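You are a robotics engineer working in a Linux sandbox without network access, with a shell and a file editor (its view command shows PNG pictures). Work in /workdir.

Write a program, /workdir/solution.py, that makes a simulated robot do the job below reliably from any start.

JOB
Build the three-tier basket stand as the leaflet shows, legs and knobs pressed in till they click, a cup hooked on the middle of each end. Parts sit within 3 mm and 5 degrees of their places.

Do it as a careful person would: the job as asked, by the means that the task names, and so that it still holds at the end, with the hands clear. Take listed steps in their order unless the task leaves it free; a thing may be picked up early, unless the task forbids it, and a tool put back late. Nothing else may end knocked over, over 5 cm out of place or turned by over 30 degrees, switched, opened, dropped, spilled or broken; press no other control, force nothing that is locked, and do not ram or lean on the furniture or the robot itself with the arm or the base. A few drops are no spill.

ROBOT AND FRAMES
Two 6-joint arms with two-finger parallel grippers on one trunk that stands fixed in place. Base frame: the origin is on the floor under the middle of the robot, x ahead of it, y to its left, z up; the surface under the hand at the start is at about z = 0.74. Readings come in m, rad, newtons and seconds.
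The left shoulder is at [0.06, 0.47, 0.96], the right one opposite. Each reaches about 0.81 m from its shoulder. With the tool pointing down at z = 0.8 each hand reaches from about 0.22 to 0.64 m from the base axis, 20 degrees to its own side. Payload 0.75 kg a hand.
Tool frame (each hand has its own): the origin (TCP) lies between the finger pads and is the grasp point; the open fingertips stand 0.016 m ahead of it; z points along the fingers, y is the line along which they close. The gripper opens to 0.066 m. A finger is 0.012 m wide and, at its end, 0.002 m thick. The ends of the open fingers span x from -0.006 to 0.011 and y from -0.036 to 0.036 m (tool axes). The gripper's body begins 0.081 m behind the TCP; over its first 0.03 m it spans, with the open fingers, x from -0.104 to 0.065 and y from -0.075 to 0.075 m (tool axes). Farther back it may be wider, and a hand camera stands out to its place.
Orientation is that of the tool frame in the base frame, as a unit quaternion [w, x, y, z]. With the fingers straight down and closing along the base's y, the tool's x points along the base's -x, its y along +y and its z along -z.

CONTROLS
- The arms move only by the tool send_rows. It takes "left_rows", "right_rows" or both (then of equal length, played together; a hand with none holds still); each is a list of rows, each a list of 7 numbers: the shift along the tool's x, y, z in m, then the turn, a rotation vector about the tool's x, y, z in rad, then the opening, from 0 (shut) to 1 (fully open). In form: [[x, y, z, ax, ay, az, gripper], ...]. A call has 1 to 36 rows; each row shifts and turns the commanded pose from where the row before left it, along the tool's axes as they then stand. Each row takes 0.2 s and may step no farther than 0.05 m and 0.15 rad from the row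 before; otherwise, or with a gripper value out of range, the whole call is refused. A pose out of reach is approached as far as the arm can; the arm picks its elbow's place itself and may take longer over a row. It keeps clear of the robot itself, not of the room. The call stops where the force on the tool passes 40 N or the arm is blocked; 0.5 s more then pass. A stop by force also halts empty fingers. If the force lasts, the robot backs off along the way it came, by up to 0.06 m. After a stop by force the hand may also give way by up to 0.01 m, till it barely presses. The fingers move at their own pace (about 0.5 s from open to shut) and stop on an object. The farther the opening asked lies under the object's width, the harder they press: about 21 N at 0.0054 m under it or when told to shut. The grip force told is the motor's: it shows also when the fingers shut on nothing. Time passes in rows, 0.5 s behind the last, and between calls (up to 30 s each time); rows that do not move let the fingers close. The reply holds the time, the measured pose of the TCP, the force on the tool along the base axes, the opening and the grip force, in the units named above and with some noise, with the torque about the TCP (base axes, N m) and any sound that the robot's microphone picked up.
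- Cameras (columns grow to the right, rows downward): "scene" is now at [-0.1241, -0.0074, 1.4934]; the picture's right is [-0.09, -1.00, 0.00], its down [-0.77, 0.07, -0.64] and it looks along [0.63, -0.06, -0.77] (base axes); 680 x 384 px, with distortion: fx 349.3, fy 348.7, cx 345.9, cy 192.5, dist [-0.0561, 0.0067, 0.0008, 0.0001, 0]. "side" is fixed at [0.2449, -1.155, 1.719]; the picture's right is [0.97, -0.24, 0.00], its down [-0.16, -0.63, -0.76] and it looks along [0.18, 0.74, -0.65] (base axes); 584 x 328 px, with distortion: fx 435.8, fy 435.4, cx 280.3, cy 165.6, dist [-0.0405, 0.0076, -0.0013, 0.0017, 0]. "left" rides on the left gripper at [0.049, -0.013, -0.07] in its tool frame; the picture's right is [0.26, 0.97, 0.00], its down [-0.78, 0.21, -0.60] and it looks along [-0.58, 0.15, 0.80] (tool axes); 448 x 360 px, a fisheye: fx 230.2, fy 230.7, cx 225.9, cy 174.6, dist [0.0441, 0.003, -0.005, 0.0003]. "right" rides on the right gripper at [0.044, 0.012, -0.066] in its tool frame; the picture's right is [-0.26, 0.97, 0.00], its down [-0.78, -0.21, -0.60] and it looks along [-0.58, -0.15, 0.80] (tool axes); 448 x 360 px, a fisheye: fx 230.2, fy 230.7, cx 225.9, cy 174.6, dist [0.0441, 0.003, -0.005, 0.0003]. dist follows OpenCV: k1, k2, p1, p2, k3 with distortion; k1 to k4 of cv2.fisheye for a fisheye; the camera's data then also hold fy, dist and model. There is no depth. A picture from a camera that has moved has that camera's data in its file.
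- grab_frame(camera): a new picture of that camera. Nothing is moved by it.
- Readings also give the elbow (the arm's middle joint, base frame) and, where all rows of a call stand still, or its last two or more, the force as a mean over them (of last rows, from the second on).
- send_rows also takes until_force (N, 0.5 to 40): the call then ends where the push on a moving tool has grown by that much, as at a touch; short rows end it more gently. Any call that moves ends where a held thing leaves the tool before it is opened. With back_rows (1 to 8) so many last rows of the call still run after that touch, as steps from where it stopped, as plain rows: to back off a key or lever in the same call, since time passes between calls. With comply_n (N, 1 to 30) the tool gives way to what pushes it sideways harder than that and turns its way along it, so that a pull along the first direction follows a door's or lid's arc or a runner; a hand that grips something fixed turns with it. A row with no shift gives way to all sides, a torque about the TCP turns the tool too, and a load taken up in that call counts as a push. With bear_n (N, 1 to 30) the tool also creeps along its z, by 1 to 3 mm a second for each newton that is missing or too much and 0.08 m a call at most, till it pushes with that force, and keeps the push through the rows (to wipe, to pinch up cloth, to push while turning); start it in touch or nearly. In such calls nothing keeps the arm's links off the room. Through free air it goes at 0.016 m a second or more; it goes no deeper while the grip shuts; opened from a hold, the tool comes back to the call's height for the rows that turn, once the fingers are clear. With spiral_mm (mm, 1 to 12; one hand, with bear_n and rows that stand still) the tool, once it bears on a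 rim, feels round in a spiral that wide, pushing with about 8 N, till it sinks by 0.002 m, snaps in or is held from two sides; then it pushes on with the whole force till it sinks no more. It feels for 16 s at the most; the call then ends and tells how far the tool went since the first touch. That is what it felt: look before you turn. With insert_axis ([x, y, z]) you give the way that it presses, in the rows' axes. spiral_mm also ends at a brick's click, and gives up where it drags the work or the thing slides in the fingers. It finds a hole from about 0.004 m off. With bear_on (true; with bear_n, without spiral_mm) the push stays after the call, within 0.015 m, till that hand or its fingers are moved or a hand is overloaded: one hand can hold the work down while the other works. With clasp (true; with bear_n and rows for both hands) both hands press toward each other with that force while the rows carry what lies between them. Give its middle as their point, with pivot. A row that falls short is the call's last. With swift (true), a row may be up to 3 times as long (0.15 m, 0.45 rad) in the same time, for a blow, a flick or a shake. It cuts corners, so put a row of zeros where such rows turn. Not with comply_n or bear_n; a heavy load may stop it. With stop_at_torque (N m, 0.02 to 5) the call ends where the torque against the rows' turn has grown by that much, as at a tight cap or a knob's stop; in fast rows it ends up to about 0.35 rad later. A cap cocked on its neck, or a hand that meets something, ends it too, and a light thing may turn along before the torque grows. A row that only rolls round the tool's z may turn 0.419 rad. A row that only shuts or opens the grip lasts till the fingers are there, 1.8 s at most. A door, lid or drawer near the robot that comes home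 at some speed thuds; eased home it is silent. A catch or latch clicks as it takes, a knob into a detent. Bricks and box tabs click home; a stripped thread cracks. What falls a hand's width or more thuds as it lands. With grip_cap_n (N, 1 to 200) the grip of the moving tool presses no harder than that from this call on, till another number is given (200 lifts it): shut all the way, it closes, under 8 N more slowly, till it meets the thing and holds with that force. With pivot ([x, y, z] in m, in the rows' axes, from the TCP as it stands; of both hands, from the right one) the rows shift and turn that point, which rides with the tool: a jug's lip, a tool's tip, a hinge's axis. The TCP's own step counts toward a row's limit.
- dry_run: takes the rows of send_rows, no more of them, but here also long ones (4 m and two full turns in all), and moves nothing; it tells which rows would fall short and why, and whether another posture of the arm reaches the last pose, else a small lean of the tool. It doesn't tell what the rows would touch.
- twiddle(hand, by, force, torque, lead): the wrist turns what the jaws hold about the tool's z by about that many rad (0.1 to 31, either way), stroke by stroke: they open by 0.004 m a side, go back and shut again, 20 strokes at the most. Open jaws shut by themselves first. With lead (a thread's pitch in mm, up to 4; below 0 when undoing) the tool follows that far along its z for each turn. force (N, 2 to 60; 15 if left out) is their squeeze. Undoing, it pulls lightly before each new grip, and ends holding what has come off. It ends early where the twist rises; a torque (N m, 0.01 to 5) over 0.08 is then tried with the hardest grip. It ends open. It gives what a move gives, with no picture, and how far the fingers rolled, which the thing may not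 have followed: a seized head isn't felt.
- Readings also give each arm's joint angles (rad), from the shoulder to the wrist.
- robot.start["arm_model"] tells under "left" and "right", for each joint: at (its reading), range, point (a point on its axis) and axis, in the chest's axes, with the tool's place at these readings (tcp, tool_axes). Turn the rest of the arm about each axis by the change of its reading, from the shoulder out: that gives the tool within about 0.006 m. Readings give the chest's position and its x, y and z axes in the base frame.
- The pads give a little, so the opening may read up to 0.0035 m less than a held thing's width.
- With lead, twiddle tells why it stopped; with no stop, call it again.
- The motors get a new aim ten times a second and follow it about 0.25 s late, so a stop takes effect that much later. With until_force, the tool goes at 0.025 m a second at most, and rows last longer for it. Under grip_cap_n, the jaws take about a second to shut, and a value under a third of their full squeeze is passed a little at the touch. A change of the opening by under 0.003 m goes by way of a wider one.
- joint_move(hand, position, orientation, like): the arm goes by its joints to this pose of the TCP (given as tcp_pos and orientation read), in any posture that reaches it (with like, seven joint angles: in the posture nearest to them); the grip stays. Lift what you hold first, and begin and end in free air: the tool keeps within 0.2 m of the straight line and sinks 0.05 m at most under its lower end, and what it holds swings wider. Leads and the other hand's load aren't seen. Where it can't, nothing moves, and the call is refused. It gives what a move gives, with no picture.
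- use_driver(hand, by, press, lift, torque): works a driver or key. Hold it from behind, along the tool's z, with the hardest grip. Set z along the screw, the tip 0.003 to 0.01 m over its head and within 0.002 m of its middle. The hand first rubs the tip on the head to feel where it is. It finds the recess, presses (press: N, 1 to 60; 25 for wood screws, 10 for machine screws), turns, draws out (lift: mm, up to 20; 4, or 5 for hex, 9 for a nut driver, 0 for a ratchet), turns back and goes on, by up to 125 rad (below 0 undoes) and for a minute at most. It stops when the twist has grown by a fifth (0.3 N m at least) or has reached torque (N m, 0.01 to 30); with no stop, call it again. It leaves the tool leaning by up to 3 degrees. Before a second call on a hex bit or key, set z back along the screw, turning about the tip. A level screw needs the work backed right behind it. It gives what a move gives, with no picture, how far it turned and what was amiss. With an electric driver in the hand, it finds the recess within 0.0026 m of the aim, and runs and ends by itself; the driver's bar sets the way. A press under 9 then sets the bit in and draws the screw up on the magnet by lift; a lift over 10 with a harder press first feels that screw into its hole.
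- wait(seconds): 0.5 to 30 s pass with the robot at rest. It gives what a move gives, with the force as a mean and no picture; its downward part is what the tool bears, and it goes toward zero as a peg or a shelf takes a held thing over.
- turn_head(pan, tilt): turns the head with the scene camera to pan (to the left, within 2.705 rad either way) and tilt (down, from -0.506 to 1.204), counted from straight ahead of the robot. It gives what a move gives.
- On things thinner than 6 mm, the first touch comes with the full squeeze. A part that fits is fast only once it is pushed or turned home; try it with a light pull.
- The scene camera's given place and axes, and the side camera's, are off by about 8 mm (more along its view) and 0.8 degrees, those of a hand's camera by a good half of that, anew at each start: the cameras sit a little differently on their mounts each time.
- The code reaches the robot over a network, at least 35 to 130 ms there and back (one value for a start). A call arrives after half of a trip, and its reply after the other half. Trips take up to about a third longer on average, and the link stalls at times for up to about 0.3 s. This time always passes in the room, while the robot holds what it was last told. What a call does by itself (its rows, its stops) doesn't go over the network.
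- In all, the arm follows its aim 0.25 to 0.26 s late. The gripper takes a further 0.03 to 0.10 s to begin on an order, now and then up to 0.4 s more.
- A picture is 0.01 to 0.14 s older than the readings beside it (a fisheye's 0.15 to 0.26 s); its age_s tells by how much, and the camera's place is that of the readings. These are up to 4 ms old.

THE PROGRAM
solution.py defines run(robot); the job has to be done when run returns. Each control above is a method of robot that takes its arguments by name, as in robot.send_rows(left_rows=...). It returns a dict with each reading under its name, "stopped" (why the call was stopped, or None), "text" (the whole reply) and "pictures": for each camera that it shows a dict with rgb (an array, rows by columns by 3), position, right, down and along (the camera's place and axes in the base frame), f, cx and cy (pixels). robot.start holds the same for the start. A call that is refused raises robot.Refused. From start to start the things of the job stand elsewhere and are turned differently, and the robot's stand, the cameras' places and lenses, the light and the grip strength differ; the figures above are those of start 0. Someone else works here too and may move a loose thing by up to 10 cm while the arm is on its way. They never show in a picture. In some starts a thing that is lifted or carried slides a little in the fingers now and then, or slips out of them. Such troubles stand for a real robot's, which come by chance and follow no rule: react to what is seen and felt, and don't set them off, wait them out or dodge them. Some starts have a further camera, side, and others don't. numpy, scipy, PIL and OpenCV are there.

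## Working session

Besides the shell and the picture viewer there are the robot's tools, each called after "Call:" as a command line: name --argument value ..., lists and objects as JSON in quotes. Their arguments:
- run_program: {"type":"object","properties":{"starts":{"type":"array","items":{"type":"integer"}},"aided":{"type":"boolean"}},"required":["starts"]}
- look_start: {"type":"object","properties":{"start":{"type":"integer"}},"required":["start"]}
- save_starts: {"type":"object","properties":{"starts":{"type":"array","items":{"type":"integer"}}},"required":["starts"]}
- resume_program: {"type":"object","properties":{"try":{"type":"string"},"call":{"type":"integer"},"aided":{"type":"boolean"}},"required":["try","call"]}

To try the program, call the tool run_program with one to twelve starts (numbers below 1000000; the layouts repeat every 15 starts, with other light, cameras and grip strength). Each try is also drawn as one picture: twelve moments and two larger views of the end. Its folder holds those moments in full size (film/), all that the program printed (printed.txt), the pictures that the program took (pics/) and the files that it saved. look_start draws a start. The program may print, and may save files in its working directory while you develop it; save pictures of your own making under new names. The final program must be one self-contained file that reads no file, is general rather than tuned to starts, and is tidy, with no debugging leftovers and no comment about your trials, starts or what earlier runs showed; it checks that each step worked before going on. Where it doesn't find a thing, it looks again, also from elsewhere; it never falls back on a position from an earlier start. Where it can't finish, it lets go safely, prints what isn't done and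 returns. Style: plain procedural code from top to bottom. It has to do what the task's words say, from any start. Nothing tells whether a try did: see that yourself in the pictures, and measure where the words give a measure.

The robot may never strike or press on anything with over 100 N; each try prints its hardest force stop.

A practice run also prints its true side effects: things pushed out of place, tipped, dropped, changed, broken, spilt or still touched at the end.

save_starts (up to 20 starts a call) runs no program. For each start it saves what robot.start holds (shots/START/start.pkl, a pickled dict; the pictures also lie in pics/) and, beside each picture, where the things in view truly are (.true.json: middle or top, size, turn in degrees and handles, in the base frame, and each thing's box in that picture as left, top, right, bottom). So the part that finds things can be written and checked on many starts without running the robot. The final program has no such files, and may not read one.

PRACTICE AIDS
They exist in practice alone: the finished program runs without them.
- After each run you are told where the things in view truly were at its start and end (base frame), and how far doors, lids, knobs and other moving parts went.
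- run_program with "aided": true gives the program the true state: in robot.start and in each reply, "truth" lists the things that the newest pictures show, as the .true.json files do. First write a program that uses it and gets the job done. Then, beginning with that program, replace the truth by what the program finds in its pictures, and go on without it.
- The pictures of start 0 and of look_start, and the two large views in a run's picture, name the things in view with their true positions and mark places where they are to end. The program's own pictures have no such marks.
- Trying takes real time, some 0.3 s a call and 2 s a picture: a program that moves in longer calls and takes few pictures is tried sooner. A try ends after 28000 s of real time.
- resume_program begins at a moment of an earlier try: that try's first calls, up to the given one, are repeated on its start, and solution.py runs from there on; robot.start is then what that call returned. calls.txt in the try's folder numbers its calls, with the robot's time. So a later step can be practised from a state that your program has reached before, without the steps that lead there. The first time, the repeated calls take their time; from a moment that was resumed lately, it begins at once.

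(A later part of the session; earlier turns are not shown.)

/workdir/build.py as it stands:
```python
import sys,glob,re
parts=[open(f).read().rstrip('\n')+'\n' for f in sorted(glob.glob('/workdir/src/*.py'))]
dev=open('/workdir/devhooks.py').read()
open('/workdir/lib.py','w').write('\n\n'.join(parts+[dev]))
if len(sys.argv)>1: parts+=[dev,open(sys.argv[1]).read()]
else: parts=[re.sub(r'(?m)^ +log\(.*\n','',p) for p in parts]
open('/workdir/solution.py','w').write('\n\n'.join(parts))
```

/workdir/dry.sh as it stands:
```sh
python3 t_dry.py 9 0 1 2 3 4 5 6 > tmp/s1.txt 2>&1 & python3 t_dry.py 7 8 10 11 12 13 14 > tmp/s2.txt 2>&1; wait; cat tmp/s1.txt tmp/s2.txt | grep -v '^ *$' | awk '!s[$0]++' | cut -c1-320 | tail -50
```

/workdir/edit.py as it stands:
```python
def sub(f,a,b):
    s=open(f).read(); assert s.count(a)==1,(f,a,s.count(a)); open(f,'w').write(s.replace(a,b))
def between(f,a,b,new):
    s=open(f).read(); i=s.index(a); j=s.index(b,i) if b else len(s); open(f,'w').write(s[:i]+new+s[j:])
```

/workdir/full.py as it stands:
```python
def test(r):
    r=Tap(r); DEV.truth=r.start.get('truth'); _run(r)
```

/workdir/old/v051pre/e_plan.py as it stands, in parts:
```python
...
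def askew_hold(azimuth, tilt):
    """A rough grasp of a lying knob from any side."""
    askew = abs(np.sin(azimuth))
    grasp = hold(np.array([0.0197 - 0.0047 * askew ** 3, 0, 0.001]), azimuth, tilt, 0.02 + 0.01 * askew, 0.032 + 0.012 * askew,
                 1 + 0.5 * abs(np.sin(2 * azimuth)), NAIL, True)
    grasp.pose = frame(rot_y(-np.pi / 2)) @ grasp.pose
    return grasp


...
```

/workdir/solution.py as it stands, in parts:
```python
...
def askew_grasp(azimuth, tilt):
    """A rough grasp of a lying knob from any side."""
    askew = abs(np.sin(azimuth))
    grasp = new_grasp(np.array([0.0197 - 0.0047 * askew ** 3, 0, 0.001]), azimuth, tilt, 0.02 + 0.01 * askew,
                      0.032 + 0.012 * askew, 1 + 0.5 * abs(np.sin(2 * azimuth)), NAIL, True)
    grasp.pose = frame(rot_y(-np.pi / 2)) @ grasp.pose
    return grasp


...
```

```bash
cd /workdir && sh dry.sh
```

```text
9 28s l:R0.6/0.2 l:R1.7/0.8 l:R0.3/0.4 l:L3.2/0.9 b:- >L0.4[31  0 88] l:R0.3/0.4 l:- >L2.3[41 -8 75] l:R0.6/0.7 l:R0.2/0.4 l:L0.8/0.7 b:R0.3/0.0 k:R2.1/0.8 k:R1.5/0.8 k:R0.7/0.4 k:R1.7/0.8 c:R1.6/0.7 c:R1.2/0.6
0 30s >R1.2[35  8 75] l:R0.5/0.2 l:R1.5/0.7 l:R0.3/0.3 l:L1.2/0.4 b:L2.1/0.6 l:L0.8/0.7 l:R0.2/0.5 l:L0.1/0.5 l:R0.2/0.4 b:R0.3/0.0 k:R1.4/0.8 k:L1.3/0.8 k:R0.6/0.4 k:R0.5/0.4 c:R0.6/0.0 c:- >L0.7[54 34 74] c:L1.1/0.8
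1 28s l:R0.4/0.4 l:R1.5/0.8 l:R0.5/0.2 l:L1.3/0.3 b:R1.0/0.4 l:L0.9/0.7 l:R0.2/0.5 l:L0.1/0.5 l:R0.2/0.4 b:R0.4/0.0 k:L1.9/0.8 k:R1.8/0.6 k:R1.3/0.4 k:R2.0/0.5 c:- >L0.7[54 34 74] c:L1.1/0.8 c:R0.6/0.0
2 24s l:R0.5/0.2 l:R1.7/0.8 l:R0.3/0.3 l:L1.6/0.4 b:R0.6/0.4 l:R0.2/0.5 l:L0.9/0.8 l:R0.2/0.4 l:L0.1/0.5 b:R0.3/0.0 k:L1.4/0.9 k:R1.7/0.8 k:R1.3/0.8 k:R1.0/0.0 c:L1.8/0.8 c:R1.5/0.4
3 30s >R1.8[ 35 -19  75] l:R0.4/0.5 l:L1.6/0.7 l:R0.5/0.2 l:L0.7/0.3 b:L0.9/0.4 l:L0.5/0.6 l:R0.3/0.4 l:L0.2/0.5 l:R0.2/0.4 b:R0.3/0.2 k:L1.4/0.7 k:R0.8/0.4 k:L1.2/0.4 k:R0.5/0.4 c:- >L0.8[56 39 74] c:L0.9/0.4 c:R0.8/0.2
4 28s l:R0.4/0.3 l:R0.3/0.5 l:R0.5/0.2 l:L1.2/0.4 b:R0.5/0.4 l:L1.1/0.8 l:R0.3/0.5 l:L0.2/0.5 l:R0.3/0.3 b:R0.2/0.0 k:L1.3/0.8 k:R0.5/0.2 k:R0.6/0.2 k:R1.4/0.7 c:- >L0.4[52 29 74] c:L1.1/0.8 c:R0.6/0.0
5 26s l:R0.8/0.3 l:L0.8/0.5 l:R0.3/0.4 l:L0.5/0.2 b:L0.7/0.0 l:L0.2/0.5 l:R0.2/0.5 l:L0.2/0.4 l:R0.2/0.4 b:R0.6/0.4 k:L1.2/0.8 k:R1.2/0.8 k:L0.7/0.4 k:R0.7/0.4 c:- >L0.9[56 43 74] c:L0.5/0.4 c:R0.9/0.4
6 25s l:R0.4/0.4 l:L1.0/0.3 l:R0.4/0.2 l:L0.5/0.2 b:L0.6/0.4 l:L0.3/0.5 l:R0.3/0.5 l:L0.2/0.4 l:R0.3/0.4 b:R0.4/0.0 k:R0.6/0.3 k:L0.8/0.5 k:R0.6/0.0 k:L1.6/0.9 c:R0.6/0.0 c:L0.7/0.4
7 27s l:R0.6/0.5 l:L0.9/0.5 l:R0.5/0.2 l:L0.5/0.2 b:L0.5/0.4 l:R0.2/0.5 l:L0.5/0.5 l:R0.2/0.4 l:L0.2/0.4 b:R0.6/0.4 k:L1.6/0.8 k:R2.6/0.7 k:L0.7/0.4 k:R0.6/0.4 c:L0.8/0.4 c:R0.7/0.2
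8 26s l:R0.4/0.3 l:R0.3/0.5 l:R0.5/0.2 l:L1.4/0.4 b:R1.0/0.4 l:L1.2/0.8 l:R0.3/0.5 l:L0.2/0.5 l:R0.3/0.3 b:R0.2/0.0 k:L1.5/0.8 k:R2.0/0.7 k:R1.6/0.8 k:R0.7/0.1 c:L1.2/0.8 c:R0.5/0.0
10 31s l:R0.4/0.4 l:R1.7/0.8 l:R0.5/0.2 l:L1.4/0.3 b:L1.3/0.6 l:L1.1/0.7 l:R0.3/0.5 l:L0.1/0.5 l:R0.2/0.4 b:R0.3/0.0 k:L1.3/0.8 k:R1.2/0.8 k:R0.6/0.5 k:R0.9/0.1 c:- >L0.2[46 21 75] c:L1.1/0.8 c:- >R1.1[ 50 -42  75] c:R0.5/0.2
11 26s l:R0.5/0.2 l:R1.5/0.8 l:R0.3/0.3 l:L1.4/0.3 b:R0.9/0.4 l:R0.2/0.5 l:L1.3/0.8 l:R0.2/0.4 l:L0.2/0.5 b:R0.3/0.2 k:L1.3/0.8 k:R0.5/0.3 k:R0.7/0.4 k:R0.6/0.3 c:L1.9/0.7 c:R0.7/0.0
12 26s l:R0.4/0.4 l:R1.5/0.8 l:R0.5/0.2 l:L1.2/0.3 b:R0.9/0.4 l:L0.9/0.7 l:R0.3/0.5 l:L0.1/0.5 l:R0.2/0.4 b:R0.3/0.0 k:R2.7/0.9 k:R1.3/0.8 k:R1.3/0.8 k:R1.2/0.6 c:L1.1/0.8 c:R0.9/0.2
13 27s l:R0.4/0.4 l:L0.8/0.3 l:R0.4/0.2 l:L0.5/0.2 b:L0.6/0.4 l:L0.5/0.4 l:R0.3/0.5 l:L0.2/0.4 l:R0.3/0.4 b:R0.3/0.2 k:L1.3/0.8 k:R0.9/0.3 k:R0.7/0.4 k:R0.8/0.2 c:L1.5/0.6 c:R1.6/0.2
14 30s >R0.8[ 56 -55  74] l:R0.4/0.4 l:R1.5/0.8 l:R0.5/0.2 l:L1.3/0.4 b:L1.2/0.6 l:L0.9/0.7 l:R0.3/0.5 l:L0.1/0.5 l:R0.2/0.4 b:R0.3/0.0 k:R0.6/0.3 k:L1.3/0.8 k:R0.7/0.0 k:R0.6/0.4 c:R0.6/0.4 c:L1.9/0.7
```

```bash
cd /workdir && cat > tmp/e3.py <<'EOF'
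import re,glob
from edit import *
A,B,C,D,E,F,G,H=sorted(glob.glob('/workdir/src/*.py'))
sub(E,'''azimuth, tilt, 0.02 + 0.01 * askew, 0.032 + 0.012 * askew,
                 1 + 0.5''','''azimuth, tilt, 0.02 + 0.01 * askew,
                      0.032 + 0.012 * askew, 1 + 0.5''')
EOF
PYTHONPATH=. python3 tmp/e3.py; python3 build.py && python3 unused.py && grep -n 'log(\|pickle\|open(\|DEV' solution.py; python3 -c "import solution" && mkdir -p old/v051 && cp src/* solution.py old/v051/; ls runs | tail -3; md5sum solution.py
```

```text
unused top ['run']
dups []
begin shadows {'robot'}
solid UNDEFINED {'hollow'}
run shadows {'robot'}
long lines 0 of 2211 129
1068:        image = cv2.GaussianBlur(np.log(picture["rgb"] + np.float32(25)), (0, 0), 0.8)
050_start60
050_start61
050_start62
321627842297d0e8053475e886e46177  solution.py
```

Call:
run_program --starts '[63,64,65,66,67,68,69,70,71,72,73,74]' --aided false

```text
start 63: the program ran to its end; ended at 1110 s after 659 calls; force stops 0; side effects: none; picture: runs/051_start63/film.png
truly, at the start (base frame, m): yellow tier basket middle [0.418, 0.218, 0.766], turned 81.0 degrees; green tier basket middle [0.41, -0.353, 0.766], turned 139.0 degrees; hook-on cup middle [0.615, -0.459, 0.762], turned -48.0 degrees; hook-on cup middle [0.675, 0.354, 0.762], turned -82.0 degrees; push-in leg middle [0.565, 0.085, 0.793], turned -90.0 degrees; push-in leg middle [0.565, 0.132, 0.793], turned -90.0 degrees; push-in leg middle [0.565, 0.179, 0.793], turned -90.0 degrees; push-in leg middle [0.565, 0.226, 0.793], turned -90.0 degrees; push-in leg middle [0.565, -0.205, 0.793], turned -90.0 degrees; push-in leg middle [0.565, -0.252, 0.793], turned -90.0 degrees; push-in leg middle [0.565, -0.299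, 0.793], turned -90.0 degrees; push-in leg middle [0.565, -0.346, 0.793], turned -90.0 degrees; corner knob middle [0.299, 0.166, 0.755], turned 67.0 degrees; corner knob middle [0.331, 0.066, 0.764], turned -176.0 degrees; corner knob middle [0.3, 0.117, 0.755], turned -5.0 degrees; corner knob middle [0.608, -0.057, 0.764], turned -64.0 degrees
truly, at the end (base frame, m): yellow tier basket middle [0.509, -0.063, 0.862], turned 89.0 degrees; green tier basket middle [0.509, -0.062, 0.957], turned -91.0 degrees; hook-on cup middle [0.508, -0.177, 0.955], turned -91.0 degrees; hook-on cup middle [0.511, 0.053, 0.955], turned 89.0 degrees; push-in leg middle [0.57, 0.027, 0.815], turned -130.0 degrees; push-in leg middle [0.449, 0.028, 0.815], turned -61.0 degrees; push-in leg middle [0.57, 0.027, 0.91], turned -149.0 degrees; push-in leg middle [0.449, 0.029, 0.91], turned -95.0 degrees; push-in leg middle [0.447, -0.153, 0.815], turned -68.0 degrees; push-in leg middle [0.568, -0.154, 0.815], turned -112.0 degrees; push-in leg middle [0.447, -0.152, 0.91], turned -51.0 degrees; push-in leg middle [0.568, -0.154, 0.91], turned -121.0 degrees; corner knob middle [0.45, 0.029, 0.978], turned 176.0 degrees; corner knob middle [0.447, -0.152, 0.978], turned 103.0 degrees; corner knob middle [0.571, 0.028, 0.978], turned 134.0 degrees; corner knob middle [0.568, -0.153, 0.978], turned -62.0 degrees
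Done: finding the parts.
Done: making room.
Done: the lower legs.
Done: the yellow basket.
Done: the upper legs.
Done: the green basket.
Done: the knobs.
Done: the first cup.
Done: the second cup.

start 64: the program ran to its end; ended at 1209 s after 718 calls; force stops 0; side effects: none; picture: runs/051_start64/film.png
truly, at the start (base frame, m): yellow tier basket middle [0.36, 0.095, 0.766], turned -90.0 degrees; green tier basket middle [0.308, -0.488, 0.766], turned -90.0 degrees; hook-on cup middle [0.542, -0.593, 0.762], turned 23.0 degrees; hook-on cup middle [0.517, 0.209, 0.771], turned -67.0 degrees; push-in leg middle [0.515, -0.015, 0.793], turned -90.0 degrees; push-in leg middle [0.515, 0.032, 0.793], turned -90.0 degrees; push-in leg middle [0.515, 0.079, 0.793], turned -90.0 degrees; push-in leg middle [0.515, 0.126, 0.793], turned -90.0 degrees; push-in leg middle [0.515, -0.305, 0.793], turned -90.0 degrees; push-in leg middle [0.515, -0.352, 0.793], turned -90.0 degrees; push-in leg middle [0.515, -0.399, 0.793], turned -90.0 degrees; push-in leg middle [0.515, -0.446, 0.793], turned -90.0 degrees; corner knob middle [0.46, 0.067, 0.764], turned -117.0 degrees; corner knob middle [0.263, -0.114, 0.764], turned 16.0 degrees; corner knob middle [0.467, -0.384, 0.764], turned 4.0 degrees; corner knob middle [0.336, -0.125, 0.764], turned -16.0 degrees
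truly, at the end (base frame, m): yellow tier basket middle [0.448, -0.157, 0.862], turned -88.0 degrees; green tier basket middle [0.448, -0.156, 0.957], turned 92.0 degrees; hook-on cup middle [0.542, -0.593, 0.762], turned 23.0 degrees; hook-on cup middle [0.517, 0.209, 0.771], turned -67.0 degrees; push-in leg middle [0.386, -0.068, 0.815], turned -108.0 degrees; push-in leg middle [0.507, -0.065, 0.815], turned -117.0 degrees; push-in leg middle [0.506, -0.065, 0.91], turned -158.0 degrees; push-in leg middle [0.385, -0.068, 0.91], turned -138.0 degrees; push-in leg middle [0.512, -0.246, 0.815], turned -6.0 degrees; push-in leg middle [0.391, -0.249, 0.815], turned -128.0 degrees; push-in leg middle [0.39, -0.249, 0.91], turned -48.0 degrees; push-in leg middle [0.511, -0.246, 0.91], turned -158.0 degrees; corner knob middle [0.506, -0.064, 0.978], turned 175.0 degrees; corner knob middle [0.263, -0.114, 0.764], turned 15.0 degrees; corner knob middle [0.433, -0.336, 0.759], turned 34.0 degrees; corner knob middle [0.336, -0.125, 0.764], turned -16.0 degrees
Done: finding the parts.
Done: making room.
Done: the lower legs.
Done: the yellow basket.
Done: the upper legs.
Again, since the green basket missed a leg.
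Again, since the green basket missed a leg.
Again, since the green basket missed a leg.
Again, since the green basket missed a leg.
Again, since the green basket missed a leg.
Again, since the green basket missed a leg.
Done: the green basket.
Again, since the fingers missed the knob.
Again, since the knob isn't where it was.
Again, since the fingers missed the knob.
Again, since the fingers missed the knob.
Again, since the fingers missed the knob.
Again, since the fingers missed the knob.
Again, since the knob isn't where it was.
Again, since the knob isn't where it was.
Again, since the fingers missed the knob.
Again, since the knob isn't where it was.
Again, since the knob isn't where it was.
Again, since the fingers missed the knob.
Stopped, since it went wrong too often. Not done: the knobs, the first cup, the second cup.

start 65: the program ran to its end; ended at 1056 s after 631 calls; force stops 0; side effects: none; picture: runs/051_start65/film.png
truly, at the start (base frame, m): yellow tier basket middle [0.396, 0.298, 0.766], turned 118.0 degrees; green tier basket middle [0.41, -0.265, 0.766], turned -90.0 degrees; hook-on cup middle [0.52, -0.4, 0.77], turned -167.0 degrees; hook-on cup middle [0.638, 0.363, 0.767], turned -77.0 degrees; push-in leg middle [0.565, 0.135, 0.793], turned -90.0 degrees; push-in leg middle [0.565, 0.182, 0.793], turned -90.0 degrees; push-in leg middle [0.565, 0.229, 0.793], turned -90.0 degrees; push-in leg middle [0.565, 0.276, 0.793], turned -90.0 degrees; push-in leg middle [0.565, -0.155, 0.793], turned -90.0 degrees; push-in leg middle [0.565, -0.202, 0.793], turned -90.0 degrees; push-in leg middle [0.565, -0.249, 0.793], turned -90.0 degrees; push-in leg middle [0.565, -0.296, 0.793], turned -90.0 degrees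; corner knob middle [0.298, -0.229, 0.755], turned 8.0 degrees; corner knob middle [0.29, 0.13, 0.755], turned 24.0 degrees; corner knob middle [0.522, 0.131, 0.764], turned -115.0 degrees; corner knob middle [0.51, -0.142, 0.764], turned 161.0 degrees
truly, at the end (base frame, m): yellow tier basket middle [0.499, -0.011, 0.862], turned -89.0 degrees; green tier basket middle [0.499, -0.011, 0.957], turned 91.0 degrees; hook-on cup middle [0.501, -0.126, 0.955], turned -89.0 degrees; hook-on cup middle [0.496, 0.104, 0.955], turned 91.0 degrees; push-in leg middle [0.557, 0.08, 0.815], turned -159.0 degrees; push-in leg middle [0.436, 0.077, 0.815], turned -68.0 degrees; push-in leg middle [0.436, 0.078, 0.91], turned -118.0 degrees; push-in leg middle [0.557, 0.08, 0.91], turned -69.0 degrees; push-in leg middle [0.561, -0.101, 0.815], turned -18.0 degrees; push-in leg middle [0.44, -0.104, 0.815], turned -118.0 degrees; push-in leg middle [0.44, -0.103, 0.91], turned -67.0 degrees; push-in leg middle [0.561, -0.1, 0.91], turned -107.0 degrees; corner knob middle [0.44, -0.103, 0.978], turned -160.0 degrees; corner knob middle [0.436, 0.078, 0.978], turned -89.0 degrees; corner knob middle [0.557, 0.081, 0.978], turned -34.0 degrees; corner knob middle [0.561, -0.1, 0.978], turned 94.0 degrees
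Done: finding the parts.
Done: making room.
Done: the lower legs.
Done: the yellow basket.
Done: the upper legs.
Done: the green basket.
Again, since the fingers missed the knob.
Again, since the knob isn't where it was.
Done: the knobs.
Done: the first cup.
Done: the second cup.

start 66: the program ran to its end; ended at 948 s after 587 calls; force stops 0; side effects: none; picture: runs/051_start66/film.png
truly, at the start (base frame, m): yellow tier basket middle [0.346, 0.241, 0.766], turned -168.0 degrees; green tier basket middle [0.297, -0.367, 0.766], turned 90.0 degrees; hook-on cup middle [0.5, -0.429, 0.771], turned -22.0 degrees; hook-on cup middle [0.643, 0.283, 0.762], turned 125.0 degrees; push-in leg middle [0.515, 0.085, 0.793], turned -90.0 degrees; push-in leg middle [0.515, 0.132, 0.793], turned -90.0 degrees; push-in leg middle [0.515, 0.179, 0.793], turned -90.0 degrees; push-in leg middle [0.515, 0.226, 0.793], turned -90.0 degrees; push-in leg middle [0.515, -0.205, 0.793], turned -90.0 degrees; push-in leg middle [0.515, -0.252, 0.793], turned -90.0 degrees; push-in leg middle [0.515, -0.299, 0.793], turned -90.0 degrees; push-in leg middle [0.515, -0.346, 0.793], turned -90.0 degrees; corner knob middle [0.399, 0.068, 0.764], turned 28.0 degrees; corner knob middle [0.467, -0.276, 0.764], turned -53.0 degrees; corner knob middle [0.559, 0.119, 0.764], turned -99.0 degrees; corner knob middle [0.401, -0.375, 0.764], turned 115.0 degrees
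truly, at the end (base frame, m): yellow tier basket middle [0.45, -0.058, 0.862], turned 91.0 degrees; green tier basket middle [0.45, -0.058, 0.957], turned -89.0 degrees; hook-on cup middle [0.452, -0.173, 0.955], turned -89.0 degrees; hook-on cup middle [0.448, 0.057, 0.955], turned 91.0 degrees; push-in leg middle [0.509, 0.034, 0.815], turned -49.0 degrees; push-in leg middle [0.388, 0.032, 0.815], turned -60.0 degrees; push-in leg middle [0.509, 0.033, 0.91], turned -161.0 degrees; push-in leg middle [0.388, 0.032, 0.91], turned -140.0 degrees; push-in leg middle [0.391, -0.149, 0.815], turned -89.0 degrees; push-in leg middle [0.512, -0.147, 0.815], turned -101.0 degrees; push-in leg middle [0.391, -0.149, 0.91], turned -30.0 degrees; push-in leg middle [0.512, -0.148, 0.91], turned -140.0 degrees; corner knob middle [0.388, 0.031, 0.978], turned 8.0 degrees; corner knob middle [0.512, -0.148, 0.978], turned -112.0 degrees; corner knob middle [0.509, 0.033, 0.978], turned -39.0 degrees; corner knob middle [0.391, -0.15, 0.978], turned 84.0 degrees
Done: finding the parts.
Done: making room.
Done: the lower legs.
Done: the yellow basket.
Done: the upper legs.
Done: the green basket.
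Done: the knobs.
Done: the first cup.
Done: the second cup.

start 67: the program ran to its end; ended at 1258 s after 751 calls; force stops 0; side effects: none; picture: runs/051_start67/film.png
truly, at the start (base frame, m): yellow tier basket middle [0.403, 0.351, 0.766], turned -103.0 degrees; green tier basket middle [0.41, -0.265, 0.766], turned -90.0 degrees; hook-on cup middle [0.476, -0.464, 0.762], turned -29.0 degrees; hook-on cup middle [0.545, 0.353, 0.771], turned -71.0 degrees; push-in leg middle [0.565, 0.135, 0.793], turned -90.0 degrees; push-in leg middle [0.565, 0.182, 0.793], turned -90.0 degrees; push-in leg middle [0.565, 0.229, 0.793], turned -90.0 degrees; push-in leg middle [0.565, 0.276, 0.793], turned -90.0 degrees; push-in leg middle [0.565, -0.155, 0.793], turned -90.0 degrees; push-in leg middle [0.565, -0.202, 0.793], turned -90.0 degrees; push-in leg middle [0.565, -0.249, 0.793], turned -90.0 degrees; push-in leg middle [0.565, -0.296, 0.793], turned -90.0 degrees; corner knob middle [0.365, 0.194, 0.764], turned 115.0 degrees; corner knob middle [0.315, 0.072, 0.764], turned -18.0 degrees; corner knob middle [0.399, 0.063, 0.764], turned -30.0 degrees; corner knob middle [0.397, 0.105, 0.764], turned -169.0 degrees
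truly, at the end (base frame, m): yellow tier basket middle [0.494, -0.01, 0.862], turned 92.0 degrees; green tier basket middle [0.494, -0.01, 0.957], turned 92.0 degrees; hook-on cup middle [0.497, -0.125, 0.955], turned -88.0 degrees; hook-on cup middle [0.489, 0.105, 0.955], turned 92.0 degrees; push-in leg middle [0.552, 0.082, 0.815], turned -158.0 degrees; push-in leg middle [0.431, 0.078, 0.815], turned -69.0 degrees; push-in leg middle [0.431, 0.079, 0.91], turned -109.0 degrees; push-in leg middle [0.552, 0.082, 0.91], turned -69.0 degrees; push-in leg middle [0.436, -0.103, 0.815], turned -86.0 degrees; push-in leg middle [0.557, -0.099, 0.815], turned -119.0 degrees; push-in leg middle [0.557, -0.099, 0.91], turned -9.0 degrees; push-in leg middle [0.436, -0.102, 0.91], turned -48.0 degrees; corner knob middle [0.431, 0.079, 0.978], turned 135.0 degrees; corner knob middle [0.436, -0.102, 0.978], turned -117.0 degrees; corner knob middle [0.557, -0.098, 0.978], turned -28.0 degrees; corner knob middle [0.552, 0.083, 0.978], turned -169.0 degrees
Done: finding the parts.
Done: making room.
Done: the lower legs.
Done: the yellow basket.
Again, since the leg missed its hole.
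Done: the upper legs.
Again, since the green basket missed a leg.
Again, since the green basket missed a leg.
Again, since the green basket missed a leg.
Again, since the green basket missed a leg.
Done: the green basket.
Done: the knobs.
Done: the first cup.
Done: the second cup.

start 68: the program ran to its end; ended at 1105 s after 654 calls; force stops 0; side effects: none; picture: runs/051_start68/film.png
truly, at the start (base frame, m): yellow tier basket middle [0.366, 0.145, 0.766], turned -172.0 degrees; green tier basket middle [0.332, -0.436, 0.766], turned 95.0 degrees; hook-on cup middle [0.543, -0.534, 0.771], turned -113.0 degrees; hook-on cup middle [0.376, 0.295, 0.762], turned 26.0 degrees; push-in leg middle [0.515, -0.015, 0.793], turned -90.0 degrees; push-in leg middle [0.515, 0.032, 0.793], turned -90.0 degrees; push-in leg middle [0.515, 0.079, 0.793], turned -90.0 degrees; push-in leg middle [0.515, 0.126, 0.793], turned -90.0 degrees; push-in leg middle [0.515, -0.305, 0.793], turned -90.0 degrees; push-in leg middle [0.515, -0.352, 0.793], turned -90.0 degrees; push-in leg middle [0.515, -0.399, 0.793], turned -90.0 degrees; push-in leg middle [0.515, -0.446, 0.793], turned -90.0 degrees; corner knob middle [0.472, 0.005, 0.764], turned -109.0 degrees; corner knob middle [0.33, -0.254, 0.764], turned 85.0 degrees; corner knob middle [0.278, -0.162, 0.764], turned 61.0 degrees; corner knob middle [0.353, -0.11, 0.764], turned 56.0 degrees
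truly, at the end (base frame, m): yellow tier basket middle [0.45, -0.162, 0.862], turned 92.0 degrees; green tier basket middle [0.45, -0.162, 0.957], turned -88.0 degrees; hook-on cup middle [0.455, -0.277, 0.955], turned -88.0 degrees; hook-on cup middle [0.446, -0.047, 0.955], turned 92.0 degrees; push-in leg middle [0.507, -0.07, 0.815], turned -97.0 degrees; push-in leg middle [0.386, -0.075, 0.815], turned -68.0 degrees; push-in leg middle [0.507, -0.069, 0.91], turned -157.0 degrees; push-in leg middle [0.386, -0.074, 0.91], turned -87.0 degrees; push-in leg middle [0.394, -0.255, 0.815], turned -67.0 degrees; push-in leg middle [0.515, -0.251, 0.815], turned -108.0 degrees; push-in leg middle [0.394, -0.255, 0.91], turned -57.0 degrees; push-in leg middle [0.515, -0.25, 0.91], turned -147.0 degrees; corner knob middle [0.507, -0.069, 0.978], turned -67.0 degrees; corner knob middle [0.514, -0.25, 0.978], turned 117.0 degrees; corner knob middle [0.394, -0.255, 0.978], turned 179.0 degrees; corner knob middle [0.386, -0.074, 0.978], turned 140.0 degrees
Done: finding the parts.
Done: making room.
Done: the lower legs.
Done: the yellow basket.
Done: the upper legs.
Done: the green basket.
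Again, since the fingers missed the knob.
Again, since the knob isn't where it was.
Done: the knobs.
Done: the first cup.
Done: the second cup.

start 69: the program ran to its end; ended at 933 s after 582 calls; force stops 0; side effects: none; picture: runs/051_start69/film.png
truly, at the start (base frame, m): yellow tier basket middle [0.469, 0.213, 0.766], turned 104.0 degrees; green tier basket middle [0.449, -0.404, 0.766], turned -124.0 degrees; hook-on cup middle [0.639, -0.572, 0.765], turned 105.0 degrees; hook-on cup middle [0.483, 0.038, 0.771], turned 110.0 degrees; push-in leg middle [0.615, -0.015, 0.793], turned -90.0 degrees; push-in leg middle [0.615, 0.032, 0.793], turned -90.0 degrees; push-in leg middle [0.615, 0.079, 0.793], turned -90.0 degrees; push-in leg middle [0.615, 0.126, 0.793], turned -90.0 degrees; push-in leg middle [0.615, -0.305, 0.793], turned -90.0 degrees; push-in leg middle [0.615, -0.352, 0.793], turned -90.0 degrees; push-in leg middle [0.615, -0.399, 0.793], turned -90.0 degrees; push-in leg middle [0.615, -0.446, 0.793], turned -90.0 degrees; corner knob middle [0.448, -0.156, 0.764], turned 0.0 degrees; corner knob middle [0.369, -0.01, 0.764], turned 167.0 degrees; corner knob middle [0.35, 0.056, 0.755], turned 147.0 degrees; corner knob middle [0.454, -0.064, 0.764], turned -144.0 degrees
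truly, at the end (base frame, m): yellow tier basket middle [0.553, -0.157, 0.862], turned 89.0 degrees; green tier basket middle [0.554, -0.157, 0.957], turned -91.0 degrees; hook-on cup middle [0.552, -0.272, 0.955], turned -91.0 degrees; hook-on cup middle [0.555, -0.042, 0.955], turned 89.0 degrees; push-in leg middle [0.615, -0.067, 0.815], turned -121.0 degrees; push-in leg middle [0.494, -0.065, 0.815], turned -101.0 degrees; push-in leg middle [0.494, -0.066, 0.91], turned -101.0 degrees; push-in leg middle [0.615, -0.067, 0.91], turned -71.0 degrees; push-in leg middle [0.612, -0.248, 0.815], turned -21.0 degrees; push-in leg middle [0.491, -0.246, 0.815], turned -132.0 degrees; push-in leg middle [0.491, -0.247, 0.91], turned -71.0 degrees; push-in leg middle [0.612, -0.248, 0.91], turned -131.0 degrees; corner knob middle [0.613, -0.248, 0.978], turned 19.0 degrees; corner knob middle [0.492, -0.247, 0.978], turned 76.0 degrees; corner knob middle [0.494, -0.066, 0.978], turned 126.0 degrees; corner knob middle [0.615, -0.067, 0.978], turned -105.0 degrees
Done: finding the parts.
Done: making room.
Done: the lower legs.
Done: the yellow basket.
Done: the upper legs.
Done: the green basket.
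Done: the knobs.
Done: the first cup.
Done: the second cup.

start 70: the program ran to its end; ended at 1084 s after 647 calls; force stops 0; side effects: none; picture: runs/051_start70/film.png
truly, at the start (base frame, m): yellow tier basket middle [0.356, 0.213, 0.766], turned -97.0 degrees; green tier basket middle [0.401, -0.415, 0.766], turned 7.0 degrees; hook-on cup middle [0.709, -0.418, 0.762], turned 124.0 degrees; hook-on cup middle [0.524, 0.237, 0.771], turned -65.0 degrees; push-in leg middle [0.565, 0.035, 0.793], turned -90.0 degrees; push-in leg middle [0.565, 0.082, 0.793], turned -90.0 degrees; push-in leg middle [0.565, 0.129, 0.793], turned -90.0 degrees; push-in leg middle [0.565, 0.176, 0.793], turned -90.0 degrees; push-in leg middle [0.565, -0.255, 0.793], turned -90.0 degrees; push-in leg middle [0.565, -0.302, 0.793], turned -90.0 degrees; push-in leg middle [0.565, -0.349, 0.793], turned -90.0 degrees; push-in leg middle [0.565, -0.396, 0.793], turned -90.0 degrees; corner knob middle [0.464, -0.25, 0.764], turned 123.0 degrees; corner knob middle [0.375, 0.068, 0.764], turned -136.0 degrees; corner knob middle [0.304, -0.036, 0.755], turned -62.0 degrees; corner knob middle [0.443, 0.081, 0.764], turned -171.0 degrees
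truly, at the end (base frame, m): yellow tier basket middle [0.506, -0.105, 0.862], turned 91.0 degrees; green tier basket middle [0.506, -0.105, 0.957], turned 91.0 degrees; hook-on cup middle [0.506, -0.22, 0.955], turned -89.0 degrees; hook-on cup middle [0.506, 0.01, 0.955], turned 91.0 degrees; push-in leg middle [0.565, -0.013, 0.815], turned -118.0 degrees; push-in leg middle [0.444, -0.015, 0.815], turned -80.0 degrees; push-in leg middle [0.566, -0.014, 0.91], turned -149.0 degrees; push-in leg middle [0.445, -0.015, 0.91], turned -101.0 degrees; push-in leg middle [0.567, -0.194, 0.815], turned -10.0 degrees; push-in leg middle [0.446, -0.196, 0.815], turned -120.0 degrees; push-in leg middle [0.447, -0.196, 0.91], turned -39.0 degrees; push-in leg middle [0.568, -0.195, 0.91], turned -119.0 degrees; corner knob middle [0.568, -0.195, 0.978], turned 56.0 degrees; corner knob middle [0.445, -0.015, 0.978], turned -115.0 degrees; corner knob middle [0.447, -0.196, 0.978], turned -82.0 degrees; corner knob middle [0.566, -0.014, 0.978], turned -101.0 degrees
Done: finding the parts.
Done: making room.
Done: the lower legs.
Done: the yellow basket.
Done: the upper legs.
Done: the green basket.
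Done: the knobs.
Done: the first cup.
Done: the second cup.

start 71: the program ran to its end; ended at 1066 s after 627 calls; force stops 0; side effects: none; picture: runs/051_start71/film.png
truly, at the start (base frame, m): yellow tier basket middle [0.41, 0.145, 0.766], turned -90.0 degrees; green tier basket middle [0.403, -0.34, 0.766], turned 97.0 degrees; hook-on cup middle [0.541, -0.474, 0.771], turned 38.0 degrees; hook-on cup middle [0.524, 0.29, 0.768], turned -17.0 degrees; push-in leg middle [0.565, 0.035, 0.793], turned -90.0 degrees; push-in leg middle [0.565, 0.082, 0.793], turned -90.0 degrees; push-in leg middle [0.565, 0.129, 0.793], turned -90.0 degrees; push-in leg middle [0.565, 0.176, 0.793], turned -90.0 degrees; push-in leg middle [0.565, -0.255, 0.793], turned -90.0 degrees; push-in leg middle [0.565, -0.302, 0.793], turned -90.0 degrees; push-in leg middle [0.565, -0.349, 0.793], turned -90.0 degrees; push-in leg middle [0.565, -0.396, 0.793], turned -90.0 degrees; corner knob middle [0.287, 0.069, 0.755], turned 90.0 degrees; corner knob middle [0.526, -0.326, 0.764], turned -80.0 degrees; corner knob middle [0.301, 0.102, 0.755], turned 169.0 degrees; corner knob middle [0.317, -0.156, 0.764], turned -178.0 degrees
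truly, at the end (base frame, m): yellow tier basket middle [0.496, -0.109, 0.862], turned -92.0 degrees; green tier basket middle [0.496, -0.109, 0.957], turned -92.0 degrees; hook-on cup middle [0.492, -0.224, 0.955], turned -92.0 degrees; hook-on cup middle [0.499, 0.006, 0.955], turned 88.0 degrees; push-in leg middle [0.559, -0.021, 0.815], turned -133.0 degrees; push-in leg middle [0.438, -0.018, 0.815], turned -83.0 degrees; push-in leg middle [0.559, -0.021, 0.91], turned -151.0 degrees; push-in leg middle [0.438, -0.017, 0.91], turned -123.0 degrees; push-in leg middle [0.554, -0.202, 0.815], turned -9.0 degrees; push-in leg middle [0.433, -0.199, 0.815], turned -122.0 degrees; push-in leg middle [0.554, -0.202, 0.91], turned 10.0 degrees; push-in leg middle [0.433, -0.198, 0.91], turned -32.0 degrees; corner knob middle [0.438, -0.017, 0.978], turned 59.0 degrees; corner knob middle [0.554, -0.201, 0.978], turned -51.0 degrees; corner knob middle [0.559, -0.02, 0.978], turned -84.0 degrees; corner knob middle [0.433, -0.198, 0.978], turned 160.0 degrees
Done: finding the parts.
Done: making room.
Done: the lower legs.
Done: the yellow basket.
Done: the upper legs.
Again, since the green basket missed a leg.
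Done: the green basket.
Done: the knobs.
Done: the first cup.
Done: the second cup.

start 72: the program ran to its end; ended at 1017 s after 620 calls; force stops 0; side effects: none; picture: runs/051_start72/film.png
truly, at the start (base frame, m): yellow tier basket middle [0.408, 0.111, 0.766], turned -170.0 degrees; green tier basket middle [0.434, -0.406, 0.766], turned 82.0 degrees; hook-on cup middle [0.583, -0.502, 0.769], turned -85.0 degrees; hook-on cup middle [0.594, 0.251, 0.771], turned -140.0 degrees; push-in leg middle [0.565, 0.035, 0.793], turned -90.0 degrees; push-in leg middle [0.565, 0.082, 0.793], turned -90.0 degrees; push-in leg middle [0.565, 0.129, 0.793], turned -90.0 degrees; push-in leg middle [0.565, 0.176, 0.793], turned -90.0 degrees; push-in leg middle [0.565, -0.255, 0.793], turned -90.0 degrees; push-in leg middle [0.565, -0.302, 0.793], turned -90.0 degrees; push-in leg middle [0.565, -0.349, 0.793], turned -90.0 degrees; push-in leg middle [0.565, -0.396, 0.793], turned -90.0 degrees; corner knob middle [0.397, -0.185, 0.764], turned -163.0 degrees; corner knob middle [0.39, -0.266, 0.764], turned 129.0 degrees; corner knob middle [0.444, -0.246, 0.764], turned -91.0 degrees; corner knob middle [0.392, -0.099, 0.764], turned 98.0 degrees
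truly, at the end (base frame, m): yellow tier basket middle [0.493, -0.103, 0.862], turned -93.0 degrees; green tier basket middle [0.493, -0.103, 0.957], turned 87.0 degrees; hook-on cup middle [0.487, -0.218, 0.955], turned -93.0 degrees; hook-on cup middle [0.499, 0.012, 0.955], turned 87.0 degrees; push-in leg middle [0.558, -0.017, 0.815], turned -121.0 degrees; push-in leg middle [0.437, -0.01, 0.815], turned -83.0 degrees; push-in leg middle [0.558, -0.016, 0.91], turned -150.0 degrees; push-in leg middle [0.438, -0.01, 0.91], turned -92.0 degrees; push-in leg middle [0.428, -0.191, 0.815], turned -103.0 degrees; push-in leg middle [0.548, -0.197, 0.815], turned -123.0 degrees; push-in leg middle [0.428, -0.19, 0.91], turned -42.0 degrees; push-in leg middle [0.548, -0.197, 0.91], turned -134.0 degrees; corner knob middle [0.559, -0.016, 0.978], turned -146.0 degrees; corner knob middle [0.428, -0.19, 0.978], turned -11.0 degrees; corner knob middle [0.548, -0.197, 0.978], turned -154.0 degrees; corner knob middle [0.438, -0.009, 0.978], turned 175.0 degrees
Done: finding the parts.
Done: making room.
Done: the lower legs.
Done: the yellow basket.
Done: the upper legs.
Done: the green basket.
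Done: the knobs.
Done: the first cup.
Done: the second cup.

start 73: the program ran to its end; ended at 1242 s after 713 calls; force stops 0; side effects: none; picture: runs/051_start73/film.png
truly, at the start (base frame, m): yellow tier basket middle [0.35, 0.224, 0.766], turned 77.0 degrees; green tier basket middle [0.367, -0.376, 0.766], turned 88.0 degrees; hook-on cup middle [0.58, -0.388, 0.768], turned 71.0 degrees; hook-on cup middle [0.334, 0.051, 0.771], turned 79.0 degrees; push-in leg middle [0.515, 0.085, 0.793], turned -90.0 degrees; push-in leg middle [0.515, 0.132, 0.793], turned -90.0 degrees; push-in leg middle [0.515, 0.179, 0.793], turned -90.0 degrees; push-in leg middle [0.515, 0.226, 0.793], turned -90.0 degrees; push-in leg middle [0.515, -0.205, 0.793], turned -90.0 degrees; push-in leg middle [0.515, -0.252, 0.793], turned -90.0 degrees; push-in leg middle [0.515, -0.299, 0.793], turned -90.0 degrees; push-in leg middle [0.515, -0.346, 0.793], turned -90.0 degrees; corner knob middle [0.351, -0.04, 0.764], turned 127.0 degrees; corner knob middle [0.246, -0.226, 0.755], turned 84.0 degrees; corner knob middle [0.25, -0.267, 0.755], turned 85.0 degrees; corner knob middle [0.27, -0.182, 0.764], turned -80.0 degrees
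truly, at the end (base frame, m): yellow tier basket middle [0.452, -0.06, 0.862], turned -90.0 degrees; green tier basket middle [0.452, -0.06, 0.957], turned -91.0 degrees; hook-on cup middle [0.45, -0.175, 0.955], turned -91.0 degrees; hook-on cup middle [0.454, 0.055, 0.955], turned 89.0 degrees; push-in leg middle [0.392, 0.031, 0.815], turned -101.0 degrees; push-in leg middle [0.513, 0.03, 0.815], turned -60.0 degrees; push-in leg middle [0.392, 0.031, 0.91], turned -121.0 degrees; push-in leg middle [0.513, 0.03, 0.91], turned -50.0 degrees; push-in leg middle [0.511, -0.151, 0.815], turned -9.0 degrees; push-in leg middle [0.39, -0.15, 0.815], turned -120.0 degrees; push-in leg middle [0.39, -0.15, 0.91], turned -88.0 degrees; push-in leg middle [0.511, -0.151, 0.91], turned -142.0 degrees; corner knob middle [0.513, 0.03, 0.978], turned 117.0 degrees; corner knob middle [0.39, -0.15, 0.978], turned 44.0 degrees; corner knob middle [0.511, -0.151, 0.978], turned -64.0 degrees; corner knob middle [0.392, 0.031, 0.978], turned -151.0 degrees
Done: finding the parts.
Done: making room.
Done: the lower legs.
Done: the yellow basket.
Again, since the right arm was stopped: stopped in row 11 (right hand): the held thing left the tool; the commanded pose is now the measured one.
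Done: the upper legs.
Done: the green basket.
Done: the knobs.
Done: the first cup.
Done: the second cup.

start 74: the program ran to its end; ended at 928 s after 570 calls; force stops 0; side effects: none; picture: runs/051_start74/film.png
truly, at the start (base frame, m): yellow tier basket middle [0.423, 0.171, 0.766], turned -104.0 degrees; green tier basket middle [0.429, -0.396, 0.766], turned 105.0 degrees; hook-on cup middle [0.66, -0.56, 0.762], turned 134.0 degrees; hook-on cup middle [0.596, 0.289, 0.768], turned 150.0 degrees; push-in leg middle [0.565, 0.035, 0.793], turned -90.0 degrees; push-in leg middle [0.565, 0.082, 0.793], turned -90.0 degrees; push-in leg middle [0.565, 0.129, 0.793], turned -90.0 degrees; push-in leg middle [0.565, 0.176, 0.793], turned -90.0 degrees; push-in leg middle [0.565, -0.255, 0.793], turned -90.0 degrees; push-in leg middle [0.565, -0.302, 0.793], turned -90.0 degrees; push-in leg middle [0.565, -0.349, 0.793], turned -90.0 degrees; push-in leg middle [0.565, -0.396, 0.793], turned -90.0 degrees; corner knob middle [0.599, -0.129, 0.764], turned 146.0 degrees; corner knob middle [0.312, -0.233, 0.764], turned -170.0 degrees; corner knob middle [0.358, 0.023, 0.764], turned 45.0 degrees; corner knob middle [0.293, -0.337, 0.755], turned -116.0 degrees
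truly, at the end (base frame, m): yellow tier basket middle [0.51, -0.11, 0.862], turned -91.0 degrees; green tier basket middle [0.51, -0.111, 0.957], turned -91.0 degrees; hook-on cup middle [0.66, -0.56, 0.762], turned 134.0 degrees; hook-on cup middle [0.641, 0.009, 0.762], turned 178.0 degrees; push-in leg middle [0.573, -0.021, 0.815], turned -121.0 degrees; push-in leg middle [0.452, -0.019, 0.815], turned -81.0 degrees; push-in leg middle [0.451, -0.019, 0.91], turned -110.0 degrees; push-in leg middle [0.572, -0.021, 0.91], turned -60.0 degrees; push-in leg middle [0.569, -0.202, 0.815], turned -11.0 degrees; push-in leg middle [0.448, -0.199, 0.815], turned -131.0 degrees; push-in leg middle [0.569, -0.202, 0.91], turned 10.0 degrees; push-in leg middle [0.448, -0.2, 0.91], turned -31.0 degrees; corner knob middle [0.569, -0.202, 0.978], turned 169.0 degrees; corner knob middle [0.451, -0.019, 0.978], turned 108.0 degrees; corner knob middle [0.572, -0.021, 0.978], turned 3.0 degrees; corner knob middle [0.448, -0.2, 0.978], turned -126.0 degrees
Done: finding the parts.
Done: making room.
Done: the lower legs.
Done: the yellow basket.
Done: the upper legs.
Done: the green basket.
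Again, since the knob missed its hole.
Done: the knobs.
Again, since the left arm was stopped: stopped in row 16 (left hand): the held thing left the tool; the commanded pose is now the measured one.
Stopped, since no hand can bring the cup to its place. Not done: the first cup, the second cup.
```

View /workdir/runs/051_start64/film.png

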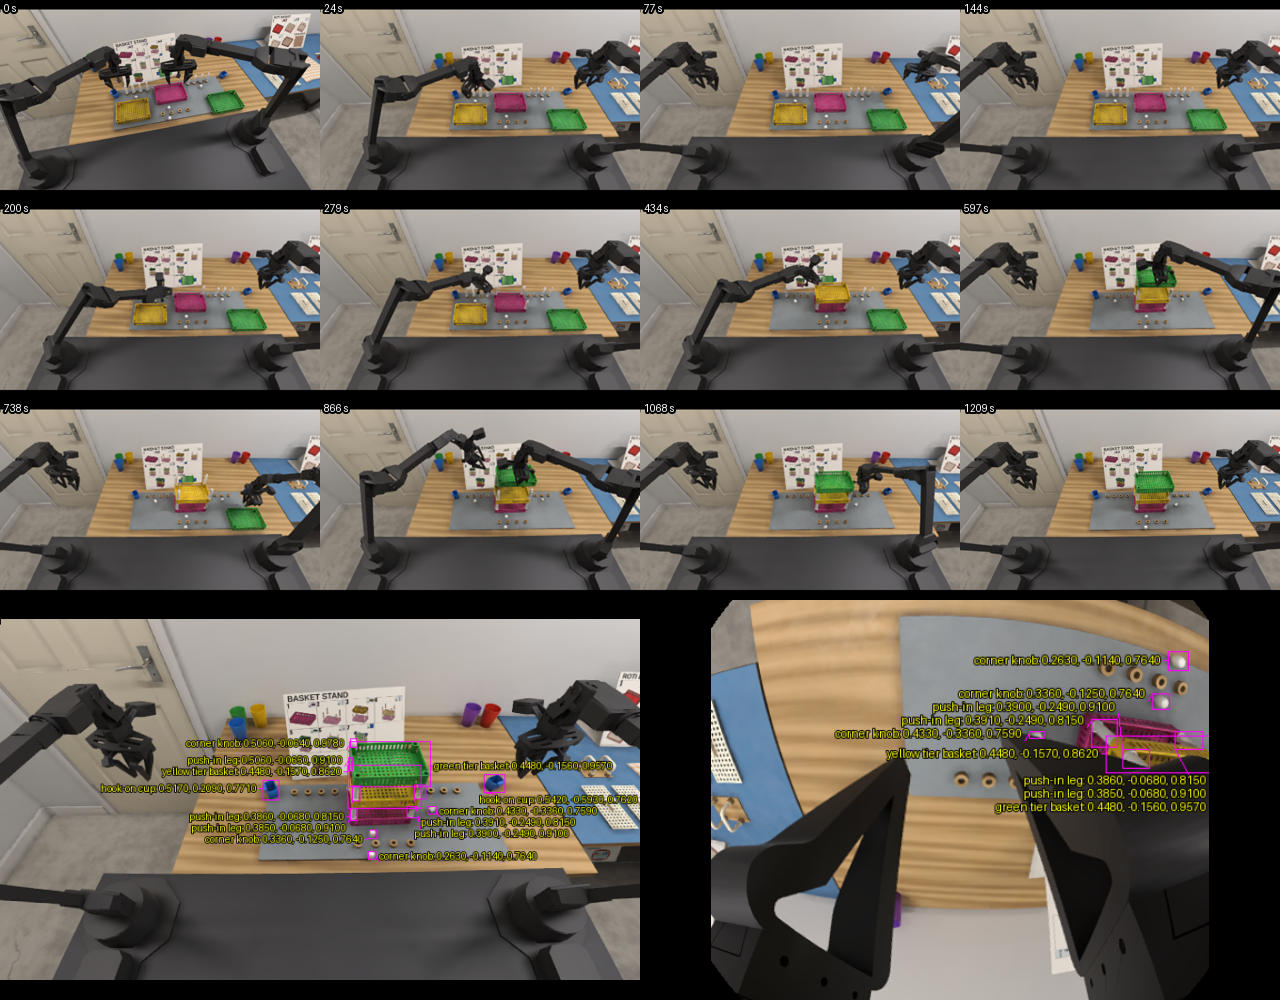

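```bash
cd /workdir; ls runs/051_start64 runs/051_start64/pics | head -30; ls runs/051_start64/pics | wc -l; sed -n 380,470p runs/051_start64/calls.txt | cut -c1-200
```

```text
runs/051_start64:
calls.txt
film
film.png
pics
printed.txt
solution.py

runs/051_start64/pics:
000_left.json
000_left.png
000_right.json
000_right.png
000_scene.json
000_scene.png
000_side.json
000_side.png
009_scene.json
009_scene.png
012_scene.json
012_scene.png
015_scene.json
015_scene.png
017_left.json
017_left.png
020_left.json
020_left.png
022_left.json
022_left.png
025_left.json
252
380 622.4 s send_rows
381 623.4 s send_rows
382 624.6 s send_rows
383 628.4 s send_rows
384 629.3 s send_rows
385 630.5 s send_rows
386 630.6 s grab_frame
387 633.4 s send_rows
388 637.3 s send_rows
389 638.5 s send_rows
390 642.7 s send_rows
391 642.8 s grab_frame
392 645.9 s send_rows
393 645.9 s grab_frame
394 649.0 s send_rows
395 649.0 s grab_frame
396 651.2 s send_rows
397 652.2 s send_rows
398 653.1 s send_rows
399 654.1 s send_rows
400 655.1 s send_rows
401 656.3 s send_rows
402 659.5 s send_rows
403 660.4 s send_rows
404 661.6 s send_rows
405 665.2 s send_rows
406 666.1 s send_rows
407 667.3 s send_rows
408 671.1 s send_rows
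409 672.0 s send_rows
410 673.0 s send_rows
411 675.4 s send_rows
412 679.5 s send_rows
413 680.7 s send_rows
414 684.8 s send_rows
415 684.9 s grab_frame
416 687.9 s send_rows
417 687.9 s grab_frame
418 690.5 s send_rows
419 691.5 s send_rows
420 692.5 s send_rows
421 693.6 s send_rows
422 694.6 s send_rows
423 697.8 s send_rows
424 698.8 s send_rows
425 699.9 s send_rows
426 703.5 s send_rows
427 704.5 s send_rows
428 705.6 s send_rows
429 709.6 s send_rows
430 710.6 s send_rows
431 711.8 s send_rows
432 711.8 s grab_frame
433 714.5 s send_rows
434 722.9 s send_rows
435 724.1 s send_rows
436 725.2 s send_rows
437 726.2 s send_rows
438 727.2 s send_rows
439 728.2 s send_rows
440 729.1 s send_rows
441 730.1 s send_rows
442 731.5 s send_rows
443 733.6 s send_rows
444 737.6 s send_rows
445 738.9 s send_rows
446 744.6 s send_rows
447 744.6 s grab_frame
448 748.7 s send_rows
449 748.8 s grab_frame
450 750.7 s send_rows
451 754.5 s send_rows
452 754.6 s grab_frame
453 760.4 s send_rows
454 760.5 s grab_frame
455 762.5 s send_rows
456 763.5 s send_rows
457 764.7 s send_rows
458 765.6 s send_rows
459 766.8 s send_rows
460 768.0 s send_rows
461 769.4 s send_rows
462 771.5 s send_rows
463 779.9 s send_rows
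464 784.1 s send_rows
465 784.1 s grab_frame
466 787.3 s send_rows
467 787.4 s grab_frame
468 789.1 s send_rows
469 790.1 s send_rows
470 791.0 s send_rows
```

```bash
cd /workdir && python3 build.py full.py
```

```text
(no output)
```

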